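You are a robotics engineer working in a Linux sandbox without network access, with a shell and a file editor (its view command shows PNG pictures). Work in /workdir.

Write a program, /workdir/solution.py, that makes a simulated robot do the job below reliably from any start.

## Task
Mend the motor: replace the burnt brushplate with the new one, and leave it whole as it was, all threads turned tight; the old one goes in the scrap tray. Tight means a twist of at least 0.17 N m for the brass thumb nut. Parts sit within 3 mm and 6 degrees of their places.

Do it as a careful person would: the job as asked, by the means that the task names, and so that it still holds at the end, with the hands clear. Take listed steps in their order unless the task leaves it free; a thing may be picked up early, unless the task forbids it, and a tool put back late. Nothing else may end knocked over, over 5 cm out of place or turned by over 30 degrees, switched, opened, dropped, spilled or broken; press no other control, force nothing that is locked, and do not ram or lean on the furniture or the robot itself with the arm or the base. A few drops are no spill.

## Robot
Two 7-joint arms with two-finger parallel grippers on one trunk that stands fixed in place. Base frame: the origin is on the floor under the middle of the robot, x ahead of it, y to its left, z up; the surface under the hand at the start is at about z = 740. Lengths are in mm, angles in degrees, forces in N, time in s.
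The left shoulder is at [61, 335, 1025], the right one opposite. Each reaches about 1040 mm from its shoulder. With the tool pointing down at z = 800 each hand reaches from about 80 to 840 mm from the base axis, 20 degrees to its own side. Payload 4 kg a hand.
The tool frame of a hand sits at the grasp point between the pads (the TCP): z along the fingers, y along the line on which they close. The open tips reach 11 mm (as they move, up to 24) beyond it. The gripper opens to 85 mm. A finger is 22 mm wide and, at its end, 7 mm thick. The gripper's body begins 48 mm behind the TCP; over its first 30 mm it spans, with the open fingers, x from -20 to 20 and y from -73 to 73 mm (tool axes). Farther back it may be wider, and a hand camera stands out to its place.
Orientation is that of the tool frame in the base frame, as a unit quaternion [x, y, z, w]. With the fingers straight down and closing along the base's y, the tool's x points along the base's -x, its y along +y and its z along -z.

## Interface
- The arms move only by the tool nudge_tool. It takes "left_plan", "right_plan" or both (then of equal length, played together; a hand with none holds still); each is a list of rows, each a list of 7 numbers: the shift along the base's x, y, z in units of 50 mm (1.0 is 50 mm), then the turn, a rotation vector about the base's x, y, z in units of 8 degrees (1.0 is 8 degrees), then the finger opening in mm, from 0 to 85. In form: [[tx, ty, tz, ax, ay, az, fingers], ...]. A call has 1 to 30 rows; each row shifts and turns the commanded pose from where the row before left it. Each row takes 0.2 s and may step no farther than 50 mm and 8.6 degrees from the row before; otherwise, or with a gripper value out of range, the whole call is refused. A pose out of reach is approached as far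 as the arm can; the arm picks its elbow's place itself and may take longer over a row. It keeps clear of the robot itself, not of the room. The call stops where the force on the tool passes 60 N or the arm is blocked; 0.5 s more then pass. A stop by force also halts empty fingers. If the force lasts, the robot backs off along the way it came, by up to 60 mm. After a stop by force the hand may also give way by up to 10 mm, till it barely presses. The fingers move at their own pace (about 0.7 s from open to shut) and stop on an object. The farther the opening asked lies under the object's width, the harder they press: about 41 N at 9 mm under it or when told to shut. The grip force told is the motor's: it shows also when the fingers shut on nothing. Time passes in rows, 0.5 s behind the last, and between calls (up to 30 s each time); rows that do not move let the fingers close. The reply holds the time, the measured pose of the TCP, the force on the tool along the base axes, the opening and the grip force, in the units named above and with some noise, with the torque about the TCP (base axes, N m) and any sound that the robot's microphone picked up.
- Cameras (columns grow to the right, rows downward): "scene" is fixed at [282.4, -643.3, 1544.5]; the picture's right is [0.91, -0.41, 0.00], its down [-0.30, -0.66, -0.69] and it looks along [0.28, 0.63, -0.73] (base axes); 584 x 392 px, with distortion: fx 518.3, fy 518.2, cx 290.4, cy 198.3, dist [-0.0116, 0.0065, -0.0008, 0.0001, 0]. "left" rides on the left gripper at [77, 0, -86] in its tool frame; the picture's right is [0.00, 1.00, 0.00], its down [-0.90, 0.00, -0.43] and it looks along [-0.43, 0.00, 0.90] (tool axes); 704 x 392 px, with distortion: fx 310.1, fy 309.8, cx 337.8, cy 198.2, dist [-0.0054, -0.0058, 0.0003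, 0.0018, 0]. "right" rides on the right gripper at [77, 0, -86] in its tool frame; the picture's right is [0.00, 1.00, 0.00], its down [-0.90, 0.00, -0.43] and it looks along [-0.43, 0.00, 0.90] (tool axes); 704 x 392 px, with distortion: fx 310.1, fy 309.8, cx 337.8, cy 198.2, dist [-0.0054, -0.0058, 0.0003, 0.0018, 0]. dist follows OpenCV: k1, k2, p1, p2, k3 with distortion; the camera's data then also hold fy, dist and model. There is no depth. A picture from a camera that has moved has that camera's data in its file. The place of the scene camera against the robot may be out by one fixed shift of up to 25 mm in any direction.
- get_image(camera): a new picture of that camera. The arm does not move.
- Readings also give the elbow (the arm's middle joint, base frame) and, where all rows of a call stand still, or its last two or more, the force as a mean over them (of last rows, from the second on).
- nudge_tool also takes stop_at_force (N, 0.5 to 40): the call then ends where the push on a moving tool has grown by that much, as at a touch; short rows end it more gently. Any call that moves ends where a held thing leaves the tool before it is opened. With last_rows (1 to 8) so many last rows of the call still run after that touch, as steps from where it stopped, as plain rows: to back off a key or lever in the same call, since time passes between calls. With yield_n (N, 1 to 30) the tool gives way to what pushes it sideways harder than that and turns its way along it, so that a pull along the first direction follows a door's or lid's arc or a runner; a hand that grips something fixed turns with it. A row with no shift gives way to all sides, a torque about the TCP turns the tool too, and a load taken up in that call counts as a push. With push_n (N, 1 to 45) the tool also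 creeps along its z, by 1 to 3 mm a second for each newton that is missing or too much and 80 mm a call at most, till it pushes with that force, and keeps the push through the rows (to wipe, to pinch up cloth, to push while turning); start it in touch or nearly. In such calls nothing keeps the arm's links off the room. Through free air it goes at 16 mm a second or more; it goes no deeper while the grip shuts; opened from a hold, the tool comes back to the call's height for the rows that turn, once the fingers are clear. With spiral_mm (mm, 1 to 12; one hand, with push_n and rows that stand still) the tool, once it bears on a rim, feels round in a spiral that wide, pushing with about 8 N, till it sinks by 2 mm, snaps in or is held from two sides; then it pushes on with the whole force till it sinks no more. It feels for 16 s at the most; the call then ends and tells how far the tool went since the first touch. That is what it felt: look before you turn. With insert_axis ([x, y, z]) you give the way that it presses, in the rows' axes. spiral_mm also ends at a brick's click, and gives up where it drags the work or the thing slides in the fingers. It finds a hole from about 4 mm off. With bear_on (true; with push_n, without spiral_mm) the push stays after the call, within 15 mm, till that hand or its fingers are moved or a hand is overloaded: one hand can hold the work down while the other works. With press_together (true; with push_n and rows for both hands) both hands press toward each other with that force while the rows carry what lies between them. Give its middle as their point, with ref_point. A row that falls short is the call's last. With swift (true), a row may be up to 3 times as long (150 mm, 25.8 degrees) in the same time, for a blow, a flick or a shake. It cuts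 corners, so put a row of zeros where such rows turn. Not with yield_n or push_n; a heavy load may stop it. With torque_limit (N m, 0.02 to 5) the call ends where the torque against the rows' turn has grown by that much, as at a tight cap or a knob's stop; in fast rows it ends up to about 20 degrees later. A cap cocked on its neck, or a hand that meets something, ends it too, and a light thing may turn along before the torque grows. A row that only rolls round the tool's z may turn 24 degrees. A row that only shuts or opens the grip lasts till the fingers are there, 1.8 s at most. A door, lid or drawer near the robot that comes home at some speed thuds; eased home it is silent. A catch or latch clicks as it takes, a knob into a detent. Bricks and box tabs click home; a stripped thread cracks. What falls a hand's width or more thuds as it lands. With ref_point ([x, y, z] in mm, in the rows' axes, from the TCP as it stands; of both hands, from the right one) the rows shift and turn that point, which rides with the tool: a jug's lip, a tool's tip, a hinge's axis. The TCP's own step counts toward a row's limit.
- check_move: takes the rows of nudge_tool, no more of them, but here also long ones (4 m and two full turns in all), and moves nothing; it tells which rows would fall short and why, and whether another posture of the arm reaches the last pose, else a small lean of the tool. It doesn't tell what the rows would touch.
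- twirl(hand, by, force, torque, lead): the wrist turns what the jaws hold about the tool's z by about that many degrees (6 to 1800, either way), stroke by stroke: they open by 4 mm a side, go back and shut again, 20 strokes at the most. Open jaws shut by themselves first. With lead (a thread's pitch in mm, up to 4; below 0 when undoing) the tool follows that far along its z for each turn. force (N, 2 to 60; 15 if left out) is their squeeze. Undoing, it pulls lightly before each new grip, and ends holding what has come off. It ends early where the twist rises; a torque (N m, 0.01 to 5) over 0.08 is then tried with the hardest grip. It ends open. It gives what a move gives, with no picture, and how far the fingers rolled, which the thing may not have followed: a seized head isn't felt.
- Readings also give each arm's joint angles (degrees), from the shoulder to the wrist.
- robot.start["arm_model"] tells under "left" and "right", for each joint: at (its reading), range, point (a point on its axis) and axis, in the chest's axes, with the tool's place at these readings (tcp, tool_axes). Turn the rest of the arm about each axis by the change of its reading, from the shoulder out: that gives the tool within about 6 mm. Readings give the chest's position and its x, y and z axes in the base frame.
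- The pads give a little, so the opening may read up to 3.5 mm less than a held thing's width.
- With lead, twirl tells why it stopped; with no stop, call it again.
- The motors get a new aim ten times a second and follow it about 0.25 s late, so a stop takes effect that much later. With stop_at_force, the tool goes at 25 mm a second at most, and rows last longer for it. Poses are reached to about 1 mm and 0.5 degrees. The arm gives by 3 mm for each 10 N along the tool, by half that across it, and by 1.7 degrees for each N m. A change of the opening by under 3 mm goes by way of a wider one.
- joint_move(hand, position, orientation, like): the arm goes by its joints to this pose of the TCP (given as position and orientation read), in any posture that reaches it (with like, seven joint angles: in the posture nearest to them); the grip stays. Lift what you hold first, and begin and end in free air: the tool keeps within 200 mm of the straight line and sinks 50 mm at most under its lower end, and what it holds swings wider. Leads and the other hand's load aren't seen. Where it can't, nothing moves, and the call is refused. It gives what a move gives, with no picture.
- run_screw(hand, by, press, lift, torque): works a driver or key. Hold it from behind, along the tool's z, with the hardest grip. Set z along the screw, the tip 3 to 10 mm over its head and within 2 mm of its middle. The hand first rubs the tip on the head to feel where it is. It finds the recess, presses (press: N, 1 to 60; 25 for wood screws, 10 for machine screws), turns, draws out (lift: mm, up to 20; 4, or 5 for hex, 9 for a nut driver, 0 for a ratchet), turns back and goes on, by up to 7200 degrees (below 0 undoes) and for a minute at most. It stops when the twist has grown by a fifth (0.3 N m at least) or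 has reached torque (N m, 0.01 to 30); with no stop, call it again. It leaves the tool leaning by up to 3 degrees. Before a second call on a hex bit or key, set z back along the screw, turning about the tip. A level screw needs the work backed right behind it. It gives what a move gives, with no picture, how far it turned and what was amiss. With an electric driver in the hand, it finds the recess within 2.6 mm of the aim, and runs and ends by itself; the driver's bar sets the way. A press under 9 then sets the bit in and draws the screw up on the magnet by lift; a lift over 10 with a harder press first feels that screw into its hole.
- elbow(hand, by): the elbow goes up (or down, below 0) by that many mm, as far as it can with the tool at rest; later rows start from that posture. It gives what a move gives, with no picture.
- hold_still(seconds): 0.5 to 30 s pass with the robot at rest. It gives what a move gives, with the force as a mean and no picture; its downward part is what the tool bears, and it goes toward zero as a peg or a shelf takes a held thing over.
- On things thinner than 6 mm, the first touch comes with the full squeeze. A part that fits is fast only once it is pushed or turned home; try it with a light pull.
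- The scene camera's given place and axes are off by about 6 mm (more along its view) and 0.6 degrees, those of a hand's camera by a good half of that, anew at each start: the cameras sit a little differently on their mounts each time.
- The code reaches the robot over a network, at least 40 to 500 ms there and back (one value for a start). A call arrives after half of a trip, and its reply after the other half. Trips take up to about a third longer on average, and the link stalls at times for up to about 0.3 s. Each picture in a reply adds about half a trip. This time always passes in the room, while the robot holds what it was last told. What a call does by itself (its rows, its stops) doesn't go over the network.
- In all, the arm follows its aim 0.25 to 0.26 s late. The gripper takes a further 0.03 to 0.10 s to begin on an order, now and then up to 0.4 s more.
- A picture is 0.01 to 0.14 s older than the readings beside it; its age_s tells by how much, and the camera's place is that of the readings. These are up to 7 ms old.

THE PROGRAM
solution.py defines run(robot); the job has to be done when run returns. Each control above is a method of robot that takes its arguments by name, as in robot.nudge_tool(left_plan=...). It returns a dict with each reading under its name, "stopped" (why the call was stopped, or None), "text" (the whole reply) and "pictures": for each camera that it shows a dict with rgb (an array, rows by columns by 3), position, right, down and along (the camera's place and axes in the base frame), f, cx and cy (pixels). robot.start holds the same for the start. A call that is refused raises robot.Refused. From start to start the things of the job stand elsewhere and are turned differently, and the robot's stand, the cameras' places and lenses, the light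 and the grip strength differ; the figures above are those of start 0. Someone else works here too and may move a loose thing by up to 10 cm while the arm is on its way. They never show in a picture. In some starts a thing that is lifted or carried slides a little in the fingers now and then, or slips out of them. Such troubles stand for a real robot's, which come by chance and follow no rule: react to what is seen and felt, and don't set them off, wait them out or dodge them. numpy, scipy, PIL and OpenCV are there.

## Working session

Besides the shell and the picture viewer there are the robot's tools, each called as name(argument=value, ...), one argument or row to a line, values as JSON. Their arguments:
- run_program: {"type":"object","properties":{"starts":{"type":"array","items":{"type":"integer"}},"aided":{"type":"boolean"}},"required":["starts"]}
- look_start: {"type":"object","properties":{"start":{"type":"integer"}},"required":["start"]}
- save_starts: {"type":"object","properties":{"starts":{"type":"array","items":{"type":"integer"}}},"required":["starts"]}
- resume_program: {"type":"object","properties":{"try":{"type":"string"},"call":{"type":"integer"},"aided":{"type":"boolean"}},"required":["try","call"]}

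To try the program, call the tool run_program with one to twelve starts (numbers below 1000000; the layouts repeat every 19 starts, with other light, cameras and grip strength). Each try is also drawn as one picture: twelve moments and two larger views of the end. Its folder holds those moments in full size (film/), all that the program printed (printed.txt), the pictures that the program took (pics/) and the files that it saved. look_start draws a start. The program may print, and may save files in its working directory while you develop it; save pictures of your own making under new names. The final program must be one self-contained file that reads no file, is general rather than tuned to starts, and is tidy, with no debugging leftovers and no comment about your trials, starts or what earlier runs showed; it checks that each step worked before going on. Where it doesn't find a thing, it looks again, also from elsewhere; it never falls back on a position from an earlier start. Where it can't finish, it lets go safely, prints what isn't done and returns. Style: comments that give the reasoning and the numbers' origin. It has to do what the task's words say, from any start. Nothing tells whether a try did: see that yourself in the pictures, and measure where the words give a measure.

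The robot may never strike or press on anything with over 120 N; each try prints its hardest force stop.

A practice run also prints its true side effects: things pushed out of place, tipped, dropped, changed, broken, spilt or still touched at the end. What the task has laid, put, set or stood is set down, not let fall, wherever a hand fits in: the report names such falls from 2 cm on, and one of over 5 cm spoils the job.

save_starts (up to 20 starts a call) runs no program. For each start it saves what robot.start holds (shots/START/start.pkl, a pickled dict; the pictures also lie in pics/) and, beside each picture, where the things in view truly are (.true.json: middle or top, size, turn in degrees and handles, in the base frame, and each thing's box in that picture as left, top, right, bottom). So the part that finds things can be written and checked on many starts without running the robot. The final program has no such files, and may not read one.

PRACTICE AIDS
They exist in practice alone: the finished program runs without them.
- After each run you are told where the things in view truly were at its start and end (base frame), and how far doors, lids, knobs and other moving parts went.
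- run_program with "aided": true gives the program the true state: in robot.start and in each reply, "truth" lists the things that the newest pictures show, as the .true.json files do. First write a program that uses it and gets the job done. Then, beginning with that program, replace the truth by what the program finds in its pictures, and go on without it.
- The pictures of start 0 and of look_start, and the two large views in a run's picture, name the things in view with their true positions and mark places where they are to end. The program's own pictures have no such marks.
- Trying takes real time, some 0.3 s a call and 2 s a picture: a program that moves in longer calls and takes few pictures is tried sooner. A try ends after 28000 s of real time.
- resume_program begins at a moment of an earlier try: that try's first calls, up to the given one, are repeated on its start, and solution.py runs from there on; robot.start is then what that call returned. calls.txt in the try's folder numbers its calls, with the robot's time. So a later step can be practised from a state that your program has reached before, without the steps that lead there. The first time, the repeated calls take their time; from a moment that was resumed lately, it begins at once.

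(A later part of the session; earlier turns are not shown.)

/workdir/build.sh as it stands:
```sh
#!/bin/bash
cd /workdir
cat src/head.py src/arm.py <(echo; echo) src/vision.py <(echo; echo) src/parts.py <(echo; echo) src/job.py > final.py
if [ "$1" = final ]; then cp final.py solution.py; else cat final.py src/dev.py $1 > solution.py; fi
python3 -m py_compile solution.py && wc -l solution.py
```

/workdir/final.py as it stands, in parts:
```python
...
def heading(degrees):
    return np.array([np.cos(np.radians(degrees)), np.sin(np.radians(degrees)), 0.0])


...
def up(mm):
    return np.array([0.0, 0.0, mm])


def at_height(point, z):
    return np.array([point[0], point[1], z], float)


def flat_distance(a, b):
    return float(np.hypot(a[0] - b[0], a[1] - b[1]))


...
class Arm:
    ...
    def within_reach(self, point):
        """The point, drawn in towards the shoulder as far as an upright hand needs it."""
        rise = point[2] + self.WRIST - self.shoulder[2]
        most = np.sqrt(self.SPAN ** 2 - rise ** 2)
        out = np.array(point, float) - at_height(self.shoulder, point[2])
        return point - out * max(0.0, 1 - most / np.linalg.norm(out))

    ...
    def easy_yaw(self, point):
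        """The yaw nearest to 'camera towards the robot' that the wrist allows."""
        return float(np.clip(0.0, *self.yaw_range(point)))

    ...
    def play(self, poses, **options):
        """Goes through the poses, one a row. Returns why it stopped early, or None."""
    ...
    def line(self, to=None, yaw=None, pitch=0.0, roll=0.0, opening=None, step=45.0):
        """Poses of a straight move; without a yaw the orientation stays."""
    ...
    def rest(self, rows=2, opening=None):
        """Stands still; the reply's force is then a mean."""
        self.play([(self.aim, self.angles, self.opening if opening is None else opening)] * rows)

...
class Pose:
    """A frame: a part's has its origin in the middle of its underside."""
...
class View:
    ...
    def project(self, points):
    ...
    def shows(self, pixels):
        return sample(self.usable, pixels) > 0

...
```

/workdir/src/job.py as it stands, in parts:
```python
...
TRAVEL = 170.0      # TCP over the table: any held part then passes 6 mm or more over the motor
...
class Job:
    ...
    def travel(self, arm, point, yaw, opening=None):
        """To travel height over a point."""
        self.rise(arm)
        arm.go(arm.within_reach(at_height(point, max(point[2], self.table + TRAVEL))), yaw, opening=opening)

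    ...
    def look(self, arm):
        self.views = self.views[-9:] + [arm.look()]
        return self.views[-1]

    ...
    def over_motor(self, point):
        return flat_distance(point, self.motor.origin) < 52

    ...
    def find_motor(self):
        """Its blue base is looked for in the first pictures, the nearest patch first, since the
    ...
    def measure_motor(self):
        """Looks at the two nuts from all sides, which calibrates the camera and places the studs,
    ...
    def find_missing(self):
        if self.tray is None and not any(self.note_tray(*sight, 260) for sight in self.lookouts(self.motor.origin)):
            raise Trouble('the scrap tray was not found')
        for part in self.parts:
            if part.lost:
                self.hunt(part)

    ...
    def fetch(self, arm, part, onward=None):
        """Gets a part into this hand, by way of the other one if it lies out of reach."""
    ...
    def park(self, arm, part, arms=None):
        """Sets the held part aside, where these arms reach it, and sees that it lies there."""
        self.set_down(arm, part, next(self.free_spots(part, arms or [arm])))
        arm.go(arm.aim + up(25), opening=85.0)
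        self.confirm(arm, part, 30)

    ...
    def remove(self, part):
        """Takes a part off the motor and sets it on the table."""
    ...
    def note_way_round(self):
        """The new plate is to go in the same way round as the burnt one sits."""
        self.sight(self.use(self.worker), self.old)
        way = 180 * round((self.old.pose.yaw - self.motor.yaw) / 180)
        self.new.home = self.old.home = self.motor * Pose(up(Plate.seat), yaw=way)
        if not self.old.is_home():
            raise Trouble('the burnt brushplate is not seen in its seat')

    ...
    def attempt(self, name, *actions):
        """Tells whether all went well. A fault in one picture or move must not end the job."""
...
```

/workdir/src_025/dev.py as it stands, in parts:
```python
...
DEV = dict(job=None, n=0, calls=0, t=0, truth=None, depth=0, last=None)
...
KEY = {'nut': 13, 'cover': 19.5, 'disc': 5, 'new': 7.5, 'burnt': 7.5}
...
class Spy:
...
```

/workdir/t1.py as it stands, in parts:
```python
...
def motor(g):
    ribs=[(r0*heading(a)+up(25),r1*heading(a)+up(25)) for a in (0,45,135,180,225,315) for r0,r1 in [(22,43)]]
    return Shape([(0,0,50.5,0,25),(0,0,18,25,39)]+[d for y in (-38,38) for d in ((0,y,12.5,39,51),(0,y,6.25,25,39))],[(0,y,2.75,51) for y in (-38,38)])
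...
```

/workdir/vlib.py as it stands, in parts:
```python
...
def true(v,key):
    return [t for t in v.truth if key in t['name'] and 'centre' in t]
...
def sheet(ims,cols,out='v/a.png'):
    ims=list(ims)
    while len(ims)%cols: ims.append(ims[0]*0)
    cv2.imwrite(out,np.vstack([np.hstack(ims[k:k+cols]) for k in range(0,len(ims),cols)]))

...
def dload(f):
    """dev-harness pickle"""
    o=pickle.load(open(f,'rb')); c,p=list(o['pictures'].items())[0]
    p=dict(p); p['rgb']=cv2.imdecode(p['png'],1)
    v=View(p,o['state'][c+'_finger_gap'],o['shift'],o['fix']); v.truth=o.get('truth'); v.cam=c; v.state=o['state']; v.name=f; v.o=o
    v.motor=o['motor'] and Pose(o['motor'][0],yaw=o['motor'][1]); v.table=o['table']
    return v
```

run_program(
  starts=[0,1,2,3,5,6,8,11],
  aided=true,
)

```text
start 0: the program ran to its end; ended at 629 s after 257 calls; force stops 0; side effects: none; picture: runs/028_start0/film.png
truly, at the start (base frame, mm): new brushplate middle [519.0, 130.0, 747.0], turned -38.0 degrees; motor end cover middle [635.0, -50.0, 831.0], turned -90.0 degrees; brass thumb nut middle [635.0, -12.0, 850.0], turned -90.0 degrees; brass thumb nut middle [635.0, -88.0, 850.0], turned -90.0 degrees; scrap tray top [656.0, -320.0, 744.0], turned -116.0 degrees
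truly, at the end (base frame, mm): new brushplate middle [516.0, 135.0, 747.0], turned -44.0 degrees; insulating disc middle [635.0, -50.0, 835.0], turned -92.0 degrees; motor end cover middle [630.0, 8.0, 804.0], turned -179.0 degrees; brass thumb nut middle [496.0, -126.0, 753.0], turned -159.0 degrees; burnt brushplate middle [636.0, -50.0, 822.0], turned -90.0 degrees; scrap tray top [656.0, -320.0, 744.0], turned -116.0 degrees; white loom lead middle [624.0, -526.0, 744.0]; scrap tray middle [656.0, -320.0, 752.0], turned -116.0 degrees
take off the right nut: test drop at [ -90. -110.  170.]
take off the left nut: test drop at [-105.   32.  170.]
take off the cover: test drop at [-52.   8. 170.]
take off the cover: the cover is not seen where it should be
take off the cover: the cover is not seen where it should be
take off the cover: the cover is not seen where it should be
take off the cover: the cover is not seen where it should be
take off the cover: the cover is not seen where it should be
take off the cover: the cover was not found
take off the cover: the cover is not seen where it should be
take off the cover: the cover is not seen where it should be
take off the cover: the cover is not seen where it should be
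take off the cover: the cover is not seen where it should be
Not done: take off the cover, and all that follows it.
calls 257 pictures 69 time 629.0

start 1: the program ran to its end; ended at 626 s after 245 calls; force stops 0; side effects: mend burnt was dropped, not set down; picture: runs/028_start1/film.png
truly, at the start (base frame, mm): new brushplate middle [534.0, 190.0, 747.0], turned -143.0 degrees; motor end cover middle [585.0, 0.0, 831.0], turned -90.0 degrees; brass thumb nut middle [585.0, 38.0, 850.0], turned -90.0 degrees; brass thumb nut middle [585.0, -38.0, 850.0], turned -90.0 degrees; scrap tray top [563.0, -226.0, 744.0], turned -90.0 degrees; scrap tray middle [563.0, -226.0, 752.0], turned -90.0 degrees; white loom lead middle [574.0, -476.0, 744.0]; white loom plug middle [719.0, -410.0, 748.0], turned -90.0 degrees; red loom lead middle [620.0, -511.0, 744.0]
truly, at the end (base frame, mm): new brushplate middle [534.0, 190.0, 747.0], turned -143.0 degrees; insulating disc middle [523.0, -56.0, 745.0], turned -113.0 degrees; motor end cover middle [455.0, -7.0, 759.0], turned -23.0 degrees; brass thumb nut middle [411.0, 121.0, 753.0], turned -75.0 degrees; brass thumb nut middle [464.0, 103.0, 753.0], turned -84.0 degrees; burnt brushplate middle [422.0, -135.0, 747.0], turned -157.0 degrees; scrap tray top [568.0, -236.0, 744.0], turned -88.0 degrees; white loom lead middle [574.0, -476.0, 744.0]; scrap tray middle [568.0, -236.0, 752.0], turned -88.0 degrees; red loom lead middle [620.0, -511.0, 744.0]; blue loom lead middle [615.0, -554.0, 744.0]
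take off the right nut: test drop at [-110.   90.  170.]
take off the left nut: test drop at [-70.   4. 170.]
take off the cover: test drop at [-164.   -9.  170.]
take off the insulating disc: test drop at [-82. -64. 170.]
put the burnt brushplate in the scrap tray: test drop at [-22. -38. 200.]
put the burnt brushplate in the scrap tray: the burnt brushplate is not seen where it should be
put the burnt brushplate in the scrap tray: the burnt brushplate is not seen where it should be
put the burnt brushplate in the scrap tray: the burnt brushplate is not seen where it should be
put the burnt brushplate in the scrap tray: the burnt brushplate is not seen where it should be
put the burnt brushplate in the scrap tray: the burnt brushplate is not seen where it should be
put the burnt brushplate in the scrap tray: the burnt brushplate is not seen where it should be
put the burnt brushplate in the scrap tray: the burnt brushplate is not seen where it should be
put the burnt brushplate in the scrap tray: the burnt brushplate is not seen where it should be
put the burnt brushplate in the scrap tray: the burnt brushplate is not seen where it should be
put the burnt brushplate in the scrap tray: the burnt brushplate is not seen where it should be
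Not done: put the burnt brushplate in the scrap tray, and all that follows it.
calls 245 pictures 58 time 625.6

start 2: the program ran to its end; ended at 858 s after 408 calls; force stops 0; side effects: mend burnt was dropped, not set down; mend nut1 was dropped, not set down; mend nut0 was dropped, not set down; mend plate was dropped, not set down; picture: runs/028_start2/film.png
truly, at the start (base frame, mm): new brushplate middle [591.0, 251.0, 747.0], turned 69.0 degrees; motor end cover middle [635.0, 50.0, 831.0], turned -90.0 degrees; brass thumb nut middle [635.0, 88.0, 850.0], turned -90.0 degrees; brass thumb nut middle [635.0, 12.0, 850.0], turned -90.0 degrees; scrap tray top [624.0, -188.0, 744.0], turned -89.0 degrees; scrap tray middle [624.0, -188.0, 752.0], turned -89.0 degrees; white loom lead middle [623.0, -426.0, 744.0]; white loom plug middle [769.0, -360.0, 748.0], turned -90.0 degrees
truly, at the end (base frame, mm): new brushplate middle [635.0, 49.0, 822.0], turned -91.0 degrees; insulating disc middle [551.0, 13.0, 745.0], turned 118.0 degrees; motor end cover middle [477.0, 47.0, 759.0], turned -169.0 degrees; brass thumb nut middle [507.0, 150.0, 753.0], turned -87.0 degrees; brass thumb nut middle [562.0, -22.0, 753.0], turned 88.0 degrees; burnt brushplate middle [624.0, -190.0, 751.0], turned 135.0 degrees; scrap tray top [624.0, -190.0, 744.0], turned -89.0 degrees; white loom lead middle [623.0, -426.0, 744.0]; red loom lead middle [670.0, -462.0, 744.0]; blue loom lead middle [664.0, -504.0, 744.0]
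take off the right nut: test drop at [-80. -76. 170.]
take off the left nut: test drop at [-110.   90.  170.]
take off the cover: test drop at [-180.  -10.  170.]
take off the insulating disc: test drop at [-145. -127.  170.]
put the burnt brushplate in the scrap tray: test drop at [-240.  130.  170.]
put the burnt brushplate in the scrap tray: test drop at [ -11. -125.  188.]
put the burnt brushplate in the scrap tray: the burnt brushplate has slipped out of the fingers
put the burnt brushplate in the scrap tray: right arm stopped in row 30 (right hand): the held thing left the tool
fit the new brushplate: test drop at [-40. 183. 170.]
fit the insulating disc: test drop at [  0.   0. 170.]
fit the insulating disc: the insulating disc is not seen where it should be
fit the insulating disc: the insulating disc is not seen where it should be
fit the insulating disc: the insulating disc was not found
fit the insulating disc: there is no room for the hand at the insulating disc
fit the insulating disc: the insulating disc is not seen where it should be
fit the insulating disc: the insulating disc is not seen where it should be
fit the insulating disc: the insulating disc was not found
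fit the insulating disc: the insulating disc is not seen where it should be
fit the insulating disc: the insulating disc was not found
fit the insulating disc: the insulating disc is not seen where it should be
Not done: fit the insulating disc, and all that follows it.
calls 408 pictures 96 time 858.3

start 3: the program ran to its end; ended at 590 s after 326 calls; force stops 0; side effects: none; picture: runs/028_start3/film.png
truly, at the start (base frame, mm): new brushplate middle [430.0, 82.0, 747.0], turned -2.0 degrees; motor end cover middle [585.0, -50.0, 831.0], turned -90.0 degrees; brass thumb nut middle [585.0, -12.0, 850.0], turned -90.0 degrees; brass thumb nut middle [585.0, -88.0, 850.0], turned -90.0 degrees; scrap tray top [513.0, -309.0, 744.0], turned -74.0 degrees; scrap tray middle [513.0, -309.0, 752.0], turned -74.0 degrees; white loom lead middle [574.0, -526.0, 744.0]; white loom plug middle [719.0, -460.0, 748.0], turned -90.0 degrees; red loom lead middle [620.0, -561.0, 744.0]; blue loom lead middle [615.0, -604.0, 744.0]; red loom plug middle [718.0, -617.0, 748.0], turned -180.0 degrees; blue loom plug middle [654.0, -682.0, 748.0], turned -180.0 degrees
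truly, at the end (base frame, mm): new brushplate middle [430.0, 82.0, 747.0], turned -2.0 degrees; insulating disc middle [580.0, 465.0, 745.0], turned 158.0 degrees; motor end cover middle [541.0, 200.0, 759.0], turned 141.0 degrees; brass thumb nut middle [434.0, -57.0, 751.0], turned -67.0 degrees; brass thumb nut middle [459.0, -147.0, 753.0], turned -77.0 degrees; burnt brushplate middle [585.0, -50.0, 822.0], turned -90.0 degrees; scrap tray top [513.0, -309.0, 744.0], turned -74.0 degrees; scrap tray middle [513.0, -309.0, 752.0], turned -74.0 degrees; white loom lead middle [574.0, -526.0, 744.0]; red loom lead middle [620.0, -561.0, 744.0]
take off the right nut: test drop at [-110.  -90.  170.]
take off the left nut: test drop at [-140.  -20.  170.]
take off the cover: test drop at [-28. 109. 170.]
take off the insulating disc: test drop at [-33.  65. 170.]
take off the insulating disc: the insulating disc was not found
take off the insulating disc: the insulating disc was not found
take off the insulating disc: the insulating disc was not found
take off the insulating disc: the insulating disc was not found
take off the insulating disc: the insulating disc was not found
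take off the insulating disc: the insulating disc was not found
take off the insulating disc: the insulating disc was not found
take off the insulating disc: the insulating disc was not found
take off the insulating disc: the insulating disc was not found
take off the insulating disc: the insulating disc was not found
Not done: take off the insulating disc, and all that follows it.
calls 326 pictures 102 time 589.6

start 5: the program ran to its end; ended at 732 s after 423 calls; force stops 0; side effects: mend burnt was dropped, not set down; mend nut1 was dropped, not set down; mend nut0 was dropped, not set down; picture: runs/028_start5/film.png
truly, at the start (base frame, mm): new brushplate middle [534.0, 171.0, 747.0], turned -150.0 degrees; motor end cover middle [635.0, -50.0, 831.0], turned -90.0 degrees; brass thumb nut middle [635.0, -12.0, 850.0], turned -90.0 degrees; brass thumb nut middle [635.0, -88.0, 850.0], turned -90.0 degrees; scrap tray top [649.0, -314.0, 744.0], turned -55.0 degrees; scrap tray middle [649.0, -314.0, 752.0], turned -55.0 degrees
truly, at the end (base frame, mm): new brushplate middle [719.0, -71.0, 782.0], turned -79.0 degrees; insulating disc middle [534.0, -108.0, 745.0], turned 15.0 degrees; motor end cover middle [438.0, 61.0, 759.0], turned 146.0 degrees; brass thumb nut middle [542.0, -283.0, 753.0], turned 97.0 degrees; brass thumb nut middle [441.0, -105.0, 753.0], turned -92.0 degrees; burnt brushplate middle [653.0, -318.0, 751.0], turned 31.0 degrees; scrap tray top [652.0, -316.0, 744.0], turned -55.0 degrees; white loom lead middle [624.0, -526.0, 744.0]; scrap tray middle [652.0, -316.0, 752.0], turned -55.0 degrees
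take off the right nut: test drop at [-110.  -90.  170.]
take off the left nut: test drop at [-110.  -90.  170.]
take off the cover: test drop at [-108.   38.  170.]
take off the insulating disc: test drop at [-30. -33. 170.]
put the burnt brushplate in the scrap tray: test drop at [  14. -267.  170.]
put the burnt brushplate in the scrap tray: test drop at [  26. -110.  194.]
put the burnt brushplate in the scrap tray: the fingers met something on the way down to the burnt brushplate
put the burnt brushplate in the scrap tray: the fingers met something on the way down to the burnt brushplate
put the burnt brushplate in the scrap tray: the burnt brushplate is not seen where it should be
fit the new brushplate: test drop at [  0.  -0. 170.]
fit the new brushplate: the new brushplate was not found
fit the new brushplate: the new brushplate was not found
fit the new brushplate: the new brushplate was not found
fit the new brushplate: the new brushplate was not found
fit the new brushplate: the new brushplate was not found
fit the new brushplate: the new brushplate was not found
fit the new brushplate: the new brushplate was not found
fit the new brushplate: the new brushplate was not found
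fit the new brushplate: the new brushplate was not found
fit the new brushplate: the new brushplate was not found
Not done: fit the new brushplate, and all that follows it.
calls 423 pictures 120 time 731.8

start 6: the program ran to its end; ended at 438 s after 224 calls; force stops 0; side effects: mend burnt was dropped, not set down; picture: runs/028_start6/film.png
truly, at the start (base frame, mm): new brushplate middle [527.0, 149.0, 747.0], turned -72.0 degrees; motor end cover middle [585.0, 0.0, 831.0], turned -90.0 degrees; brass thumb nut middle [585.0, 38.0, 850.0], turned -90.0 degrees; brass thumb nut middle [585.0, -38.0, 850.0], turned -90.0 degrees; scrap tray top [551.0, -255.0, 744.0], turned -94.0 degrees; scrap tray middle [551.0, -255.0, 752.0], turned -94.0 degrees; white loom lead middle [574.0, -476.0, 744.0]; white loom plug middle [719.0, -410.0, 748.0], turned -90.0 degrees; red loom lead middle [620.0, -511.0, 744.0]; blue loom lead middle [615.0, -554.0, 744.0]
truly, at the end (base frame, mm): new brushplate middle [527.0, 149.0, 747.0], turned -72.0 degrees; insulating disc middle [408.0, -119.0, 745.0], turned 14.0 degrees; motor end cover middle [460.0, 5.0, 759.0], turned -27.0 degrees; brass thumb nut middle [490.0, -71.0, 753.0], turned -106.0 degrees; brass thumb nut middle [437.0, -338.0, 752.0], turned -107.0 degrees; burnt brushplate middle [550.0, -91.0, 752.0], turned -51.0 degrees; scrap tray top [551.0, -256.0, 744.0], turned -94.0 degrees; white loom lead middle [574.0, -476.0, 744.0]; scrap tray middle [551.0, -256.0, 752.0], turned -94.0 degrees; red loom lead middle [620.0, -511.0, 744.0]; blue loom lead middle [615.0, -554.0, 744.0]
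take off the right nut: test drop at [-73. -73. 170.]
take off the left nut: test drop at [-110.  -90.  170.]
take off the cover: test drop at [-147.    8.  170.]
take off the insulating disc: test drop at [-180. -120.  170.]
put the burnt brushplate in the scrap tray: test drop at [ -33. -143.  188.]
put the burnt brushplate in the scrap tray: the fingers met something on the way down to the burnt brushplate
put the burnt brushplate in the scrap tray: the fingers met something on the way down to the burnt brushplate
put the burnt brushplate in the scrap tray: the fingers met something on the way down to the burnt brushplate
put the burnt brushplate in the scrap tray: the fingers met something on the way down to the burnt brushplate
put the burnt brushplate in the scrap tray: the fingers met something on the way down to the burnt brushplate
put the burnt brushplate in the scrap tray: the fingers met something on the way down to the burnt brushplate
put the burnt brushplate in the scrap tray: the fingers met something on the way down to the burnt brushplate
put the burnt brushplate in the scrap tray: the fingers met something on the way down to the burnt brushplate
put the burnt brushplate in the scrap tray: the fingers met something on the way down to the burnt brushplate
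put the burnt brushplate in the scrap tray: the fingers met something on the way down to the burnt brushplate
Not done: put the burnt brushplate in the scrap tray, and all that follows it.
calls 224 pictures 26 time 437.7

start 8: the program ran to its end; ended at 833 s after 390 calls; force stops 0; side effects: mend burnt was dropped, not set down; picture: runs/028_start8/film.png
truly, at the start (base frame, mm): new brushplate middle [537.0, 55.0, 747.0], turned 58.0 degrees; motor end cover middle [685.0, -50.0, 831.0], turned -90.0 degrees; brass thumb nut middle [685.0, -12.0, 850.0], turned -90.0 degrees; brass thumb nut middle [685.0, -88.0, 850.0], turned -90.0 degrees; scrap tray top [664.0, -315.0, 744.0], turned -106.0 degrees; scrap tray middle [664.0, -315.0, 752.0], turned -106.0 degrees
truly, at the end (base frame, mm): new brushplate middle [682.0, -44.0, 839.0], turned -93.0 degrees; insulating disc middle [488.0, -177.0, 745.0], turned 0.0 degrees; motor end cover middle [573.0, -72.0, 759.0], turned -45.0 degrees; brass thumb nut middle [551.0, -8.0, 753.0], turned 160.0 degrees; brass thumb nut middle [577.0, -140.0, 753.0], turned -68.0 degrees; burnt brushplate middle [668.0, -318.0, 751.0], turned -61.0 degrees; scrap tray middle [665.0, -315.0, 752.0], turned -106.0 degrees
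take off the right nut: test drop at [-73. -73. 170.]
take off the left nut: test drop at [-140.  -10.  170.]
take off the cover: test drop at [-140.  -25.  170.]
take off the insulating disc: test drop at [-200. -130.  170.]
put the burnt brushplate in the scrap tray: test drop at [ -19. -267.  170.]
put the burnt brushplate in the scrap tray: the fingers met something on the way down to the burnt brushplate
put the burnt brushplate in the scrap tray: the fingers met something on the way down to the burnt brushplate
put the burnt brushplate in the scrap tray: test drop at [ -17. -266.  170.]
fit the new brushplate: test drop at [  0.  -0. 170.]
fit the new brushplate: the new brushplate was not found
fit the new brushplate: the new brushplate is not seen where it should be
fit the new brushplate: the new brushplate is not seen where it should be
fit the new brushplate: the new brushplate is not seen where it should be
fit the new brushplate: the new brushplate was not found
fit the new brushplate: the new brushplate is not seen where it should be
fit the new brushplate: the new brushplate was not found
fit the new brushplate: the new brushplate is not seen where it should be
fit the new brushplate: the new brushplate is not seen where it should be
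fit the new brushplate: the new brushplate is not seen where it should be
Not done: fit the new brushplate, and all that follows it.
calls 390 pictures 90 time 833.2

start 11: the program ran to its end; ended at 664 s after 332 calls; force stops 0; side effects: mend burnt was dropped, not set down; mend nut0 was dropped, not set down; mend plate was dropped, not set down; picture: runs/028_start11/film.png
truly, at the start (base frame, mm): new brushplate middle [509.0, 250.0, 747.0], turned 97.0 degrees; motor end cover middle [535.0, 0.0, 831.0], turned -90.0 degrees; brass thumb nut middle [535.0, 38.0, 850.0], turned -90.0 degrees; brass thumb nut middle [535.0, -38.0, 850.0], turned -90.0 degrees; scrap tray top [617.0, -192.0, 744.0], turned -83.0 degrees; scrap tray middle [617.0, -192.0, 752.0], turned -83.0 degrees
truly, at the end (base frame, mm): 
take off the right nut: test drop at [-84. -78. 170.]
take off the left nut: test drop at [-82.  77. 170.]
take off the cover: test drop at [-180.   10.  170.]
take off the insulating disc: test drop at [-36.  47. 170.]
put the burnt brushplate in the scrap tray: test drop at [-150.  160.  170.]
put the burnt brushplate in the scrap tray: test drop at [  84. -155.  176.]
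fit the new brushplate: test drop at [-18. 167. 170.]
fit the insulating disc: the fingers met something on the way down to the insulating disc
fit the insulating disc: the fingers met something on the way down to the insulating disc
fit the insulating disc: the fingers met something on the way down to the insulating disc
fit the insulating disc: the fingers met something on the way down to the insulating disc
fit the insulating disc: the fingers met something on the way down to the insulating disc
fit the insulating disc: the fingers met something on the way down to the insulating disc
fit the insulating disc: the fingers met something on the way down to the insulating disc
fit the insulating disc: the fingers met something on the way down to the insulating disc
fit the insulating disc: the fingers met something on the way down to the insulating disc
fit the insulating disc: the fingers met something on the way down to the insulating disc
fit the insulating disc: the fingers met something on the way down to the insulating disc
Not done: fit the insulating disc, and all that follows it.
calls 332 pictures 49 time 664.2
```

```bash
cd /workdir && cat vlib.py && cat t31.py && for d in runs/02[0-7]_*; do grep -B3 -m5 "TROUBLE.*\(left the tool\|slipped out\)" $d/log.txt | grep "left the tool" | grep -v TROUBLE | sed -E "s|^|$d |; s/ T \[[^]]*\]//; s/ J7 \[[^]]*\]//; s/ +/ /g" | cut -c1-220; done
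```

```text
import pickle,glob,sys
exec(''.join(open('src/'+f+'.py').read() for f in ('head','arm','vision','parts')))
np.set_printoptions(suppress=True,precision=2,linewidth=160)
def load(f,fix=np.zeros(6),shift=np.zeros(3)):
    o=pickle.load(open(f,'rb')); c,p=list(o['pictures'].items())[0]
    gap=o['state'][c+'_finger_gap'] if 'state' in o else None
    v=View(p,gap,shift,fix); v.truth=o.get('truth'); v.cam=c; v.state=o.get('state'); v.name=f
    return v
def true(v,key):
    return [t for t in v.truth if key in t['name'] and 'centre' in t]
def draw(v,items,sc=3,box=None,mask=True):
    im=cv2.resize(np.ascontiguousarray(v.picture['rgb'][...,::-1]),None,fx=sc,fy=sc,interpolation=cv2.INTER_CUBIC)
    if mask:
        cs,_=cv2.findContours(cv2.resize(v.usable,None,fx=sc,fy=sc,interpolation=0),cv2.RETR_LIST,cv2.CHAIN_APPROX_SIMPLE); cv2.drawContours(im,cs,-1,(255,128,0),1)
    allp=[]
    for sh,po in items:
        pts,px,n=v.outline(sh,po)
        if not len(px): continue
        off,w=v.snap(px,n,2); allp.append(px)
        for q,o,ww in zip(px,off,w):
            cv2.circle(im,tuple(np.round((q+.5)*sc-.5).astype(int)),1,(0,255,0) if abs(o)<1 and ww>.2 else (0,0,255),-1)
    if box:
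        c=(np.vstack(allp).mean(0) if allp else np.array([352,196]))*sc
        im=cv2.getRectSubPix(im,(box,box),tuple(map(float,np.round(c))))
    cv2.putText(im,getattr(v,'name','')[-26:],(4,14),0,.45,(0,255,255),1)
    return im
def sheet(ims,cols,out='v/a.png'):
    ims=list(ims)
    while len(ims)%cols: ims.append(ims[0]*0)
    cv2.imwrite(out,np.vstack([np.hstack(ims[k:k+cols]) for k in range(0,len(ims),cols)]))

def shift_of(files):
    d=[]
    for f in files:
        o=pickle.load(open(f,'rb')); c,p=list(o['pictures'].items())[0]
        d.append(np.array(o['state'][c+'_position'])-tool_by_camera(p).origin)
    return np.mean(d,0)
def circle_fit(items,x,y,r,z,shape,reach=2.5,fixz=False,name='',sel=None):
    """items: (view,pose); fits radius and height of one circle"""
    a=np.linspace(0,2*np.pi,120,endpoint=False); u=np.c_[np.cos(a),np.sin(a),0*a]; t=np.c_[-np.sin(a),np.cos(a),0*a]
    P=lambda r,z:u*r+[x,y,z]
    for it in range(4):
        M=[]
        for v,po in items:
            px=v.project(po(P(r,z))); al=v.project(po(P(r,z)+.1*t))-px; n=al[:,::-1]*[1,-1]/np.hypot(*al.T)[:,None]
            ok=v.shows(px[None])[0]&~shape.hides(P(r,z),po.inverse()(v.eye),-1.0)
            if ok.sum()<3: continue
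            off,w=v.snap(px[ok],n[ok],reach); M.append((v,po,ok,px[ok]+off[:,None]*n[ok],n[ok],w))
        f=lambda q:np.concatenate([((v.project(po(P(q[0],q[1])[ok]))-tg)*n).sum(1)*w for v,po,ok,tg,n,w in M]+[[(q[1]-z)*(1000 if fixz else .1)]])
        o=least_squares(f,[r,z],loss='cauchy',f_scale=.5); r,z=o.x
    w=np.concatenate([m[5] for m in M])
    print(f'{name} r {r:.2f} z {z:.2f} med|res| {np.median(np.abs(o.fun[:-1][w>.3])):.2f} clear {np.mean(w>.3):.2f} n {len(w)}')

def dload(f):
    """dev-harness pickle"""
    o=pickle.load(open(f,'rb')); c,p=list(o['pictures'].items())[0]
    p=dict(p); p['rgb']=cv2.imdecode(p['png'],1)
    v=View(p,o['state'][c+'_finger_gap'],o['shift'],o['fix']); v.truth=o.get('truth'); v.cam=c; v.state=o['state']; v.name=f; v.o=o
    v.motor=o['motor'] and Pose(o['motor'][0],yaw=o['motor'][1]); v.table=o['table']
    return v
from vlib import *
import glob
ims=[]
for f in sys.argv[1:]:
    v=dload(f); print(f,[(t['name'],t.get('centre'),t.get('tilt')) for t in v.truth if 'nut' in t['name']])
    ims.append(draw(v,[],sc=1))
sheet(ims,2)
runs/020_start0 [ 96 246.1] nudge r 6 [536.9 -23.9 908.1] d [ 0.6 -0. -1.9] [-62.4 30. 0.4] F [0.1, 0.1, 0.4] gap 0.0 32.9 J7 40.7 stopped in row 6 (right hand): the held thing left the tool
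runs/020_start0 [183 401.1] nudge r 30 [530.6 -3.6 908.9] d [-7.5 -4.7 -1.1] [179.4 0.2 -0.1] F [0.4, 0.5, -0.1] gap 0.2 32.6 J7 -62.9 heard: thud stopped in row 26 (right hand): the held thing left the tool
runs/020_start1 [279 540.3] nudge r 6 [470.7 83. 911.2] d [ 0.8 -0.9 1.1] [-119.2 -30. -0. ] F [-0.6, 0.2, -0.4] gap 0.1 30.6 J7 -105.5 stopped in row 6 (right hand): the held thing left the tool
runs/020_start10 [ 98 227.6] nudge l 6 [406.4 65. 911.6] d [-1. 0.6 1.6] [92.1 0.1 0.1] F [-0.4, 0.0, 0.2] gap 0.1 29.4 J7 45.2 stopped in row 6 (left hand): the held thing left the tool
runs/020_start10 [335 625.5] nudge l 6 [453.2 54.2 910.1] d [0.4 0.3 0.1] [ 9.3 30.2 0.2] F [0.2, -1.0, 0.0] gap 0.0 30.1 J7 -27.8 stopped in row 6 (left hand): the held thing left the tool
runs/020_start11 [247 504.8] nudge l 21 [409.8 -99.2 911.3] d [ -8.7 -22.2 1. ] [95.7 4.3 0. ] F [0.3, -0.6, -0.5] gap 0.0 25.3 J7 -105.8 heard: thud stopped in row 19 (left hand): the held thing left the tool
runs/020_start4 [121 267.4] nudge l 19 [530.3 95.8 910.4] d [18.6 70. 0.4] [68.2 9.3 -0. ] F [-0.3, -0.3, 0.8] gap 0.0 27.8 J7 46.4 stopped in row 11 (left hand): the held thing left the tool
runs/020_start4 [186 367.6] nudge l 6 [494.7 69.5 912.6] d [-0.4 -0.4 2.6] [13.2 0.3 0.2] F [0.4, -0.7, 0.1] gap 0.1 28.6 J7 -28.6 stopped in row 6 (left hand): the held thing left the tool
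runs/020_start4 [283 512.8] nudge l 6 [491.2 127. 909.1] d [ 0.2 -1. -0.9] [32.6 20. 0.2] F [-0.6, 0.1, -0.4] gap 0.0 28.3 J7 -15.3 stopped in row 6 (left hand): the held thing left the tool
runs/021_start1 [ 69 170.0] nudge r 7 [392.4 -22.2 910.7] d [ 0. -0.4 47.6] [-115.2 0.2 0.1] F [0.1, 0.7, -0.1] gap 0.0 29.9 stopped in row 1 (right hand): the held thing left the tool
runs/021_start14 [123 234.8] nudge r 5 [443.9 -75.4 910. ] d [ 0.6 0.5 47. ] [-162.1 -0. 0. ] F [0.0, -0.3, -0.6] gap 0.1 25.5 stopped in row 1 (right hand): the held thing left the tool
runs/021_start4 [ 72 182.6] nudge l 6 [527.1 6.2 907.2] d [ 0.1 0.6 -2.8] [121.2 0.3 0. ] F [1.5, 0.2, -0.1] gap 0.0 28.2 stopped in row 6 (left hand): the held thing left the tool
runs/021_start4 [115 244.2] nudge l 6 [472.5 93. 912.3] d [-1.3 1.1 2.3] [10.2 0.1 -0. ] F [0.8, 0.0, -0.3] gap 0.0 28.3 stopped in row 6 (left hand): the held thing left the tool
runs/021_start4 [206 379.5] nudge l 7 [499.3 253.5 906.7] d [ 0.2 3.7 43.7] [80.5 -0.6 -0.2] F [0.8, 2.8, -1.5] gap 0.0 28.2 stopped in row 2 (left hand): the held thing left the tool
runs/021_start4 [250 452.7] nudge l 6 [471.3 45.1 906.4] d [-1.4 1.6 -3.6] [72.5 0.5 -0.7] F [0.6, 0.0, -0.4] gap 0.1 27.9 stopped in row 6 (left hand): the held thing left the tool
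runs/021_start8 [124 266.7] nudge r 8 [ 576.9 -155.4 910. ] d [ 0.5 -0.9 47.2] [-84.4 0.1 -0.1] F [0.2, -1.2, 0.3] gap 0.0 25.7 stopped in row 1 (right hand): the held thing left the tool
runs/021_start8 [336 602.5] nudge r 15 [ 585.7 -118.3 909.4] d [10. 29.2 -0.4] [-117.2 0.2 0.3] F [1.0, 0.1, 0.2] gap 0.0 26.4 heard: thud stopped in row 12 (right hand): the held thing left the tool
runs/023_start37 [ 50 137.5] nudge r 4 [ 476.1 -140.2 823.1] d [ 0.6 -0.6 0.2] [ 3.8 0.1 -0.3] F [-0.6, -0.2, 0.4] gap 0.1 30.9 heard: thud stopped in row 4 (right hand): the held thing left the tool
runs/024_start47 [155 422.6] nudge r 6 [ 640.8 -202.1 909.7] d [ 1. -0.8 -0.4] [-0.9 -0. 0.3] F [0.2, -1.1, 0.6] gap 0.2 15.4 heard: thud stopped in row 6 (right hand): the held thing left the tool
runs/024_start49 [182 430.2] nudge r 5 [ 616.4 -192.2 850.3] d [-1.4 -1.2 31.6] [-0. -1.9 -0.1] F [0.6, -0.2, -2.5] gap 0.0 13.1 heard: thud stopped in row 4 (right hand): the held thing left the tool
runs/024_start55 [159 409.5] nudge l 9 {'stop_at_force': 4.0} [384.6 160.3 806.9] d [-1.5 0. 41.1] [-0.5 0. -0.1] F [1.2, -0.9, -0.9] gap 0.3 34.5 stopped in row 2 (left hand): the held thing left the tool
runs/025_start57 [150 365.1] nudge r 9 {'stop_at_force': 20.0} [635.4 -49.2 872.8] d [0.6 0.4 0.7] [-45.3 0.2 0.1] F [0.1, -0.3, 0.1] gap 0.1 26.8 stopped in row 9 (right hand): the held thing left the tool
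runs/025_start57 [187 421.4] nudge r 6 [518.6 129.3 910.3] d [-0.2 -1.1 0.6] [ 7.5 0.3 -0. ] F [0.5, 0.0, -0.3] gap 0.0 17.9 heard: thud stopped in row 6 (right hand): the held thing left the tool
runs/025_start59 [207 471.5] nudge l 6 [590.7 248.3 912.8] d [ 0.1 -2.4 2.9] [23.4 -0. 0. ] F [-0.6, 0.6, 0.8] gap 0.0 29.0 stopped in row 6 (left hand): the held thing left the tool
runs/025_start59 [221 491.4] nudge l 6 [591.1 252.9 909. ] d [-1.1 -0.3 -0.9] [23.3 0.1 -0.2] F [-0.3, 1.1, -0.5] gap 0.0 32.9 heard: thud stopped in row 6 (left hand): the held thing left the tool
runs/025_start63 [235 522.7] nudge r 6 [347.8 -67.4 909.7] d [ 0.6 -1.4 -0.1] [120.3 0.4 -0.2] F [-0.4, -0.6, 0.8] gap 0.0 34.7 stopped in row 6 (right hand): the held thing left the tool
runs/027_start87 [184 409.9] nudge r 6 [334.6 160.9 911.4] d [-0.2 0.9 1.5] [-0.3 -0.1 0.2] F [-0.2, -0.1, 0.0] gap 0.3 22.8 stopped in row 6 (right hand): the held thing left the tool
runs/027_start88 [230 429.9] nudge r 5 [335.1 -79.8 910.5] d [-1.3 0.7 0.3] [-0.8 0.1 0. ] F [0.5, -0.2, 0.1] gap 0.0 19.1 stopped in row 5 (right hand): the held thing left the tool
```

```bash
cd /workdir && cat > t36.py <<'EOF'
from vlib import *
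import glob
# usage: run key [pattern] : last picture that shows the thing, cropped
ims=[]
for spec in sys.argv[1:]:
    run,key=spec.split(':')
    best=None
    for f in sorted(glob.glob(f'runs/{run}/p*.pkl'))[::-1][:30]:
        v=dload(f); t=true(v,key)
        if not t: continue
        d=np.linalg.norm(v.eye-t[0]['centre']); px=v.project(np.array(t[0]['centre'],float))
        if v.shows(px[None,None])[0,0] and (best is None or d<best[0]): best=(d,v,t[0],px)
    if not best: print(spec,'none'); continue
    d,v,t,px=best; print(spec,v.name,t['centre'],t['yaw'],t['tilt'],'motor',v.motor.origin)
    im=cv2.resize(np.ascontiguousarray(v.picture['rgb'][...,::-1]),None,fx=1.5,fy=1.5,interpolation=cv2.INTER_CUBIC)
    im=cv2.getRectSubPix(im,(400,400),tuple(map(float,px*1.5))); cv2.putText(im,spec,(4,14),0,.5,(0,255,255),1); ims.append(im)
sheet(ims,4)
EOF
python3 t36.py 028_start0:cover 028_start1:burnt 028_start2:disc 028_start3:disc 028_start5:new 028_start6:burnt 028_start8:new 028_start11:disc
```

```text
028_start0:cover runs/028_start0/p250_confirm.pkl [630.0, 8.0, 804.0] -179.0 80 motor [634.82 -49.64 739.8 ]
028_start1:burnt runs/028_start1/p201_confirm.pkl [422.0, -135.0, 747.0] -157.0 180 motor [584.88   0.32 740.1 ]
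028_start2:disc runs/028_start2/p363_confirm.pkl [551.0, 13.0, 745.0] 118.0 180 motor [634.85  49.82 740.2 ]
028_start3:disc runs/028_start3/p313_lookouts.pkl [580.0, 465.0, 745.0] 158.0 180 motor [584.99 -49.75 739.9 ]
028_start5:new runs/028_start5/p359_lookouts.pkl [719.0, -71.0, 782.0] -79.0 61 motor [634.87 -49.77 739.9 ]
028_start6:burnt runs/028_start6/p126_check_tray.pkl [551.0, -68.0, 926.0] -45.0 0 motor [584.93   0.1  740.1 ]
028_start8:new runs/028_start8/p313_confirm.pkl [682.0, -44.0, 839.0] -93.0 23 motor [684.98 -49.7  739.9 ]
028_start11:disc runs/028_start11/p205_confirm.pkl [518.0, 142.0, 747.0] 71.0 172 motor [534.77  -0.06 739.9 ]
```

View /workdir/v/a.png

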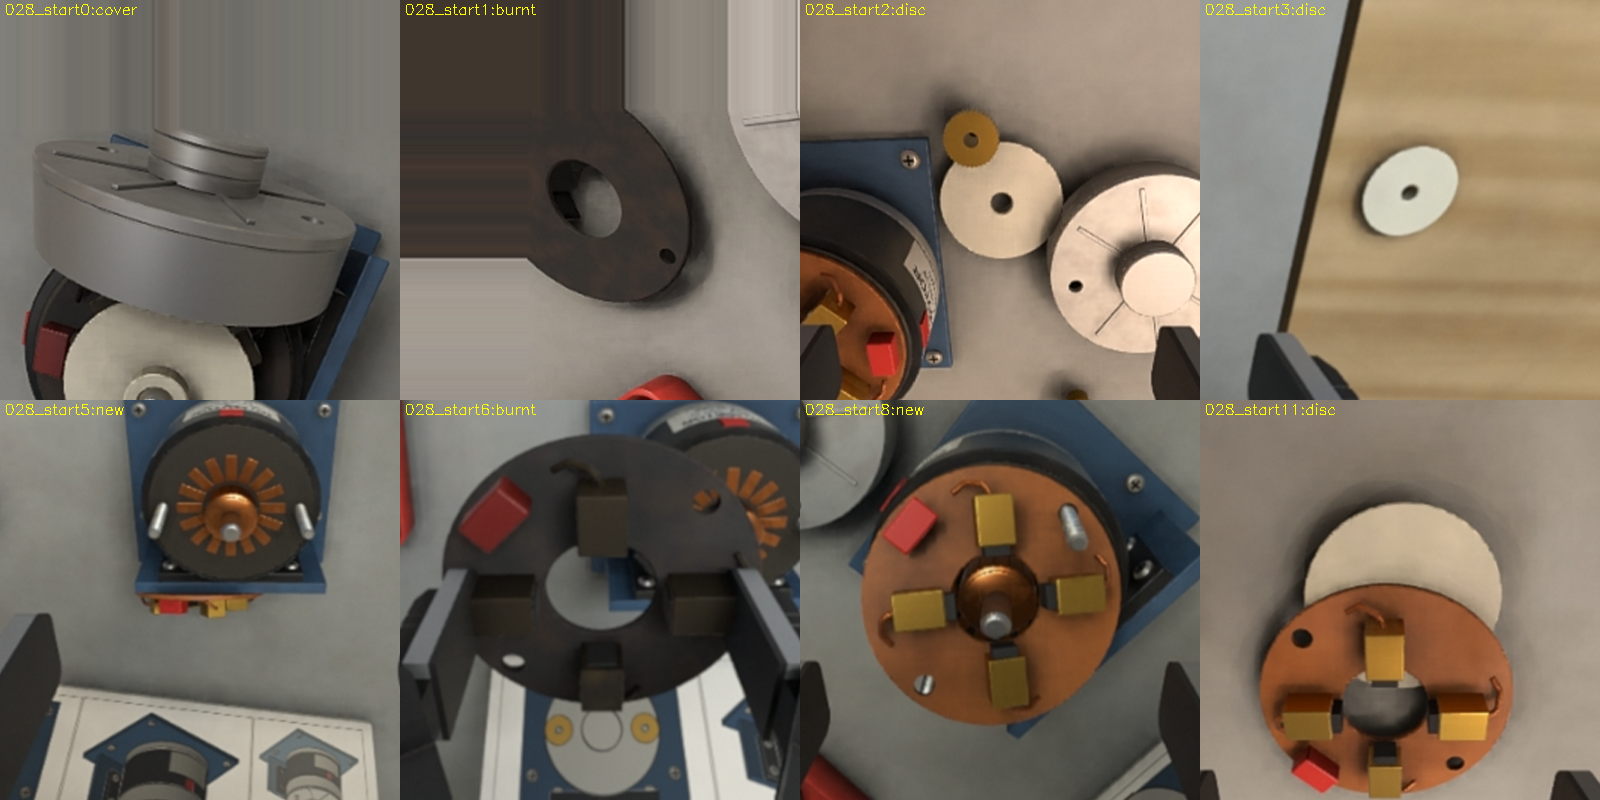

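```bash
cd /workdir && cat > src/exp6.py <<'EOF'


def run(robot):
    """Practice only: lets the flat parts go near the motor, to see how they come to rest."""
    job = DEV['job'] = Job(Spy(robot))
    rng = np.random.default_rng(int(abs(robot.start['left_position'][1]) * 10) + 7)
    job.find_motor(); job.measure_motor(); job.find_missing()
    arm = job.worker
    def retry(name, step, n=4):
        return job.attempt(name, step) or any(job.attempt(name, job.free_hand, job.find_missing, step) for _ in range(n))
    for nut in job.nuts:
        if not retry('nut', lambda: job.remove(nut)): return
    def truth(part):
        key = [k for k in KEY if k in part.name][0]
        c = [t for t in DEV['truth'] or [] if key in t['name'] and 'centre' in t]
        return c[0] if c else None
    def pictures(part):
        t = None
        for dx, dy in ((-60, 0), (-60, 170), (-60, -170), (-200, 0)):
            point = arm.within_reach(job.motor.origin + [dx, dy, 235])
            job.travel(arm, point, arm.easy_yaw(point), 85.0); job.look(arm)
            t = truth(part)
            if t: break
        if not t: return None
        c = np.array(t['centre'], float)
        if t['tilt'] > 2 or c[2] > 762:
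            for turn in (0, 100, 200):
                point = arm.within_reach(at_height(c, job.table + 170))
                if point[0] > job.motor.origin[0] + 60: break
                job.travel(arm, point, arm.easy_yaw(point) + arm.side * turn, 85.0); job.look(arm)
        return t
    for part in (job.cover, job.disc, job.old, job.new):
        if part is job.old: job.note_way_round()
        for number in range(4):
            if not retry('fetch ' + part.name, lambda: job.fetch(arm, part), 2):
                print('LOST', part.name); part.lost = False
                if job.over_motor(t['centre']) and t['centre'][2] > 800: return
                part.pose = Pose(at_height(t['centre'], job.table))
                job.attempt('free', job.free_hand)
                break
            if number == 3:
                retry('park', lambda: job.park(arm, part)); break
            far = arm.within_reach(job.motor(up(TRAVEL)) + 170 * heading(rng.uniform(110, 250)))
            ends = [job.motor(up(TRAVEL)), far][::1 if part is not job.new and rng.random() < 0.5 else -1]
            job.travel(arm, ends[0], arm.yaw)
            poses = arm.line(ends[1]); poses += poses[-1:] * 3
            k = int(rng.integers(0, 2)) if ends[1] is far else int(rng.integers(1, 5))
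            arm.play([(p, a, o if i < k else part.opening) for i, (p, a, o) in enumerate(poses)])
            part.held = arm.load = None
            part.pose, part.lost, part.fell = Pose(job.motor.origin), True, True
            n = DEV['calls']
            t = pictures(part)
            if not t: print('REST', part.name, 'unseen'); return
            print('REST', part.name, 'call', n, 'out' if ends[1] is far else 'in', k, np.array(t['centre']) - job.motor.origin, round(flat_distance(t['centre'], job.motor.origin)), 'tilt', t['tilt'])
            job.attempt('hunt', job.find_missing)
            if part.lost: part.lost = False; part.pose = Pose(at_height(t['centre'], job.table))
EOF
./build.sh src/exp6.py
```

```text
1728 solution.py
```

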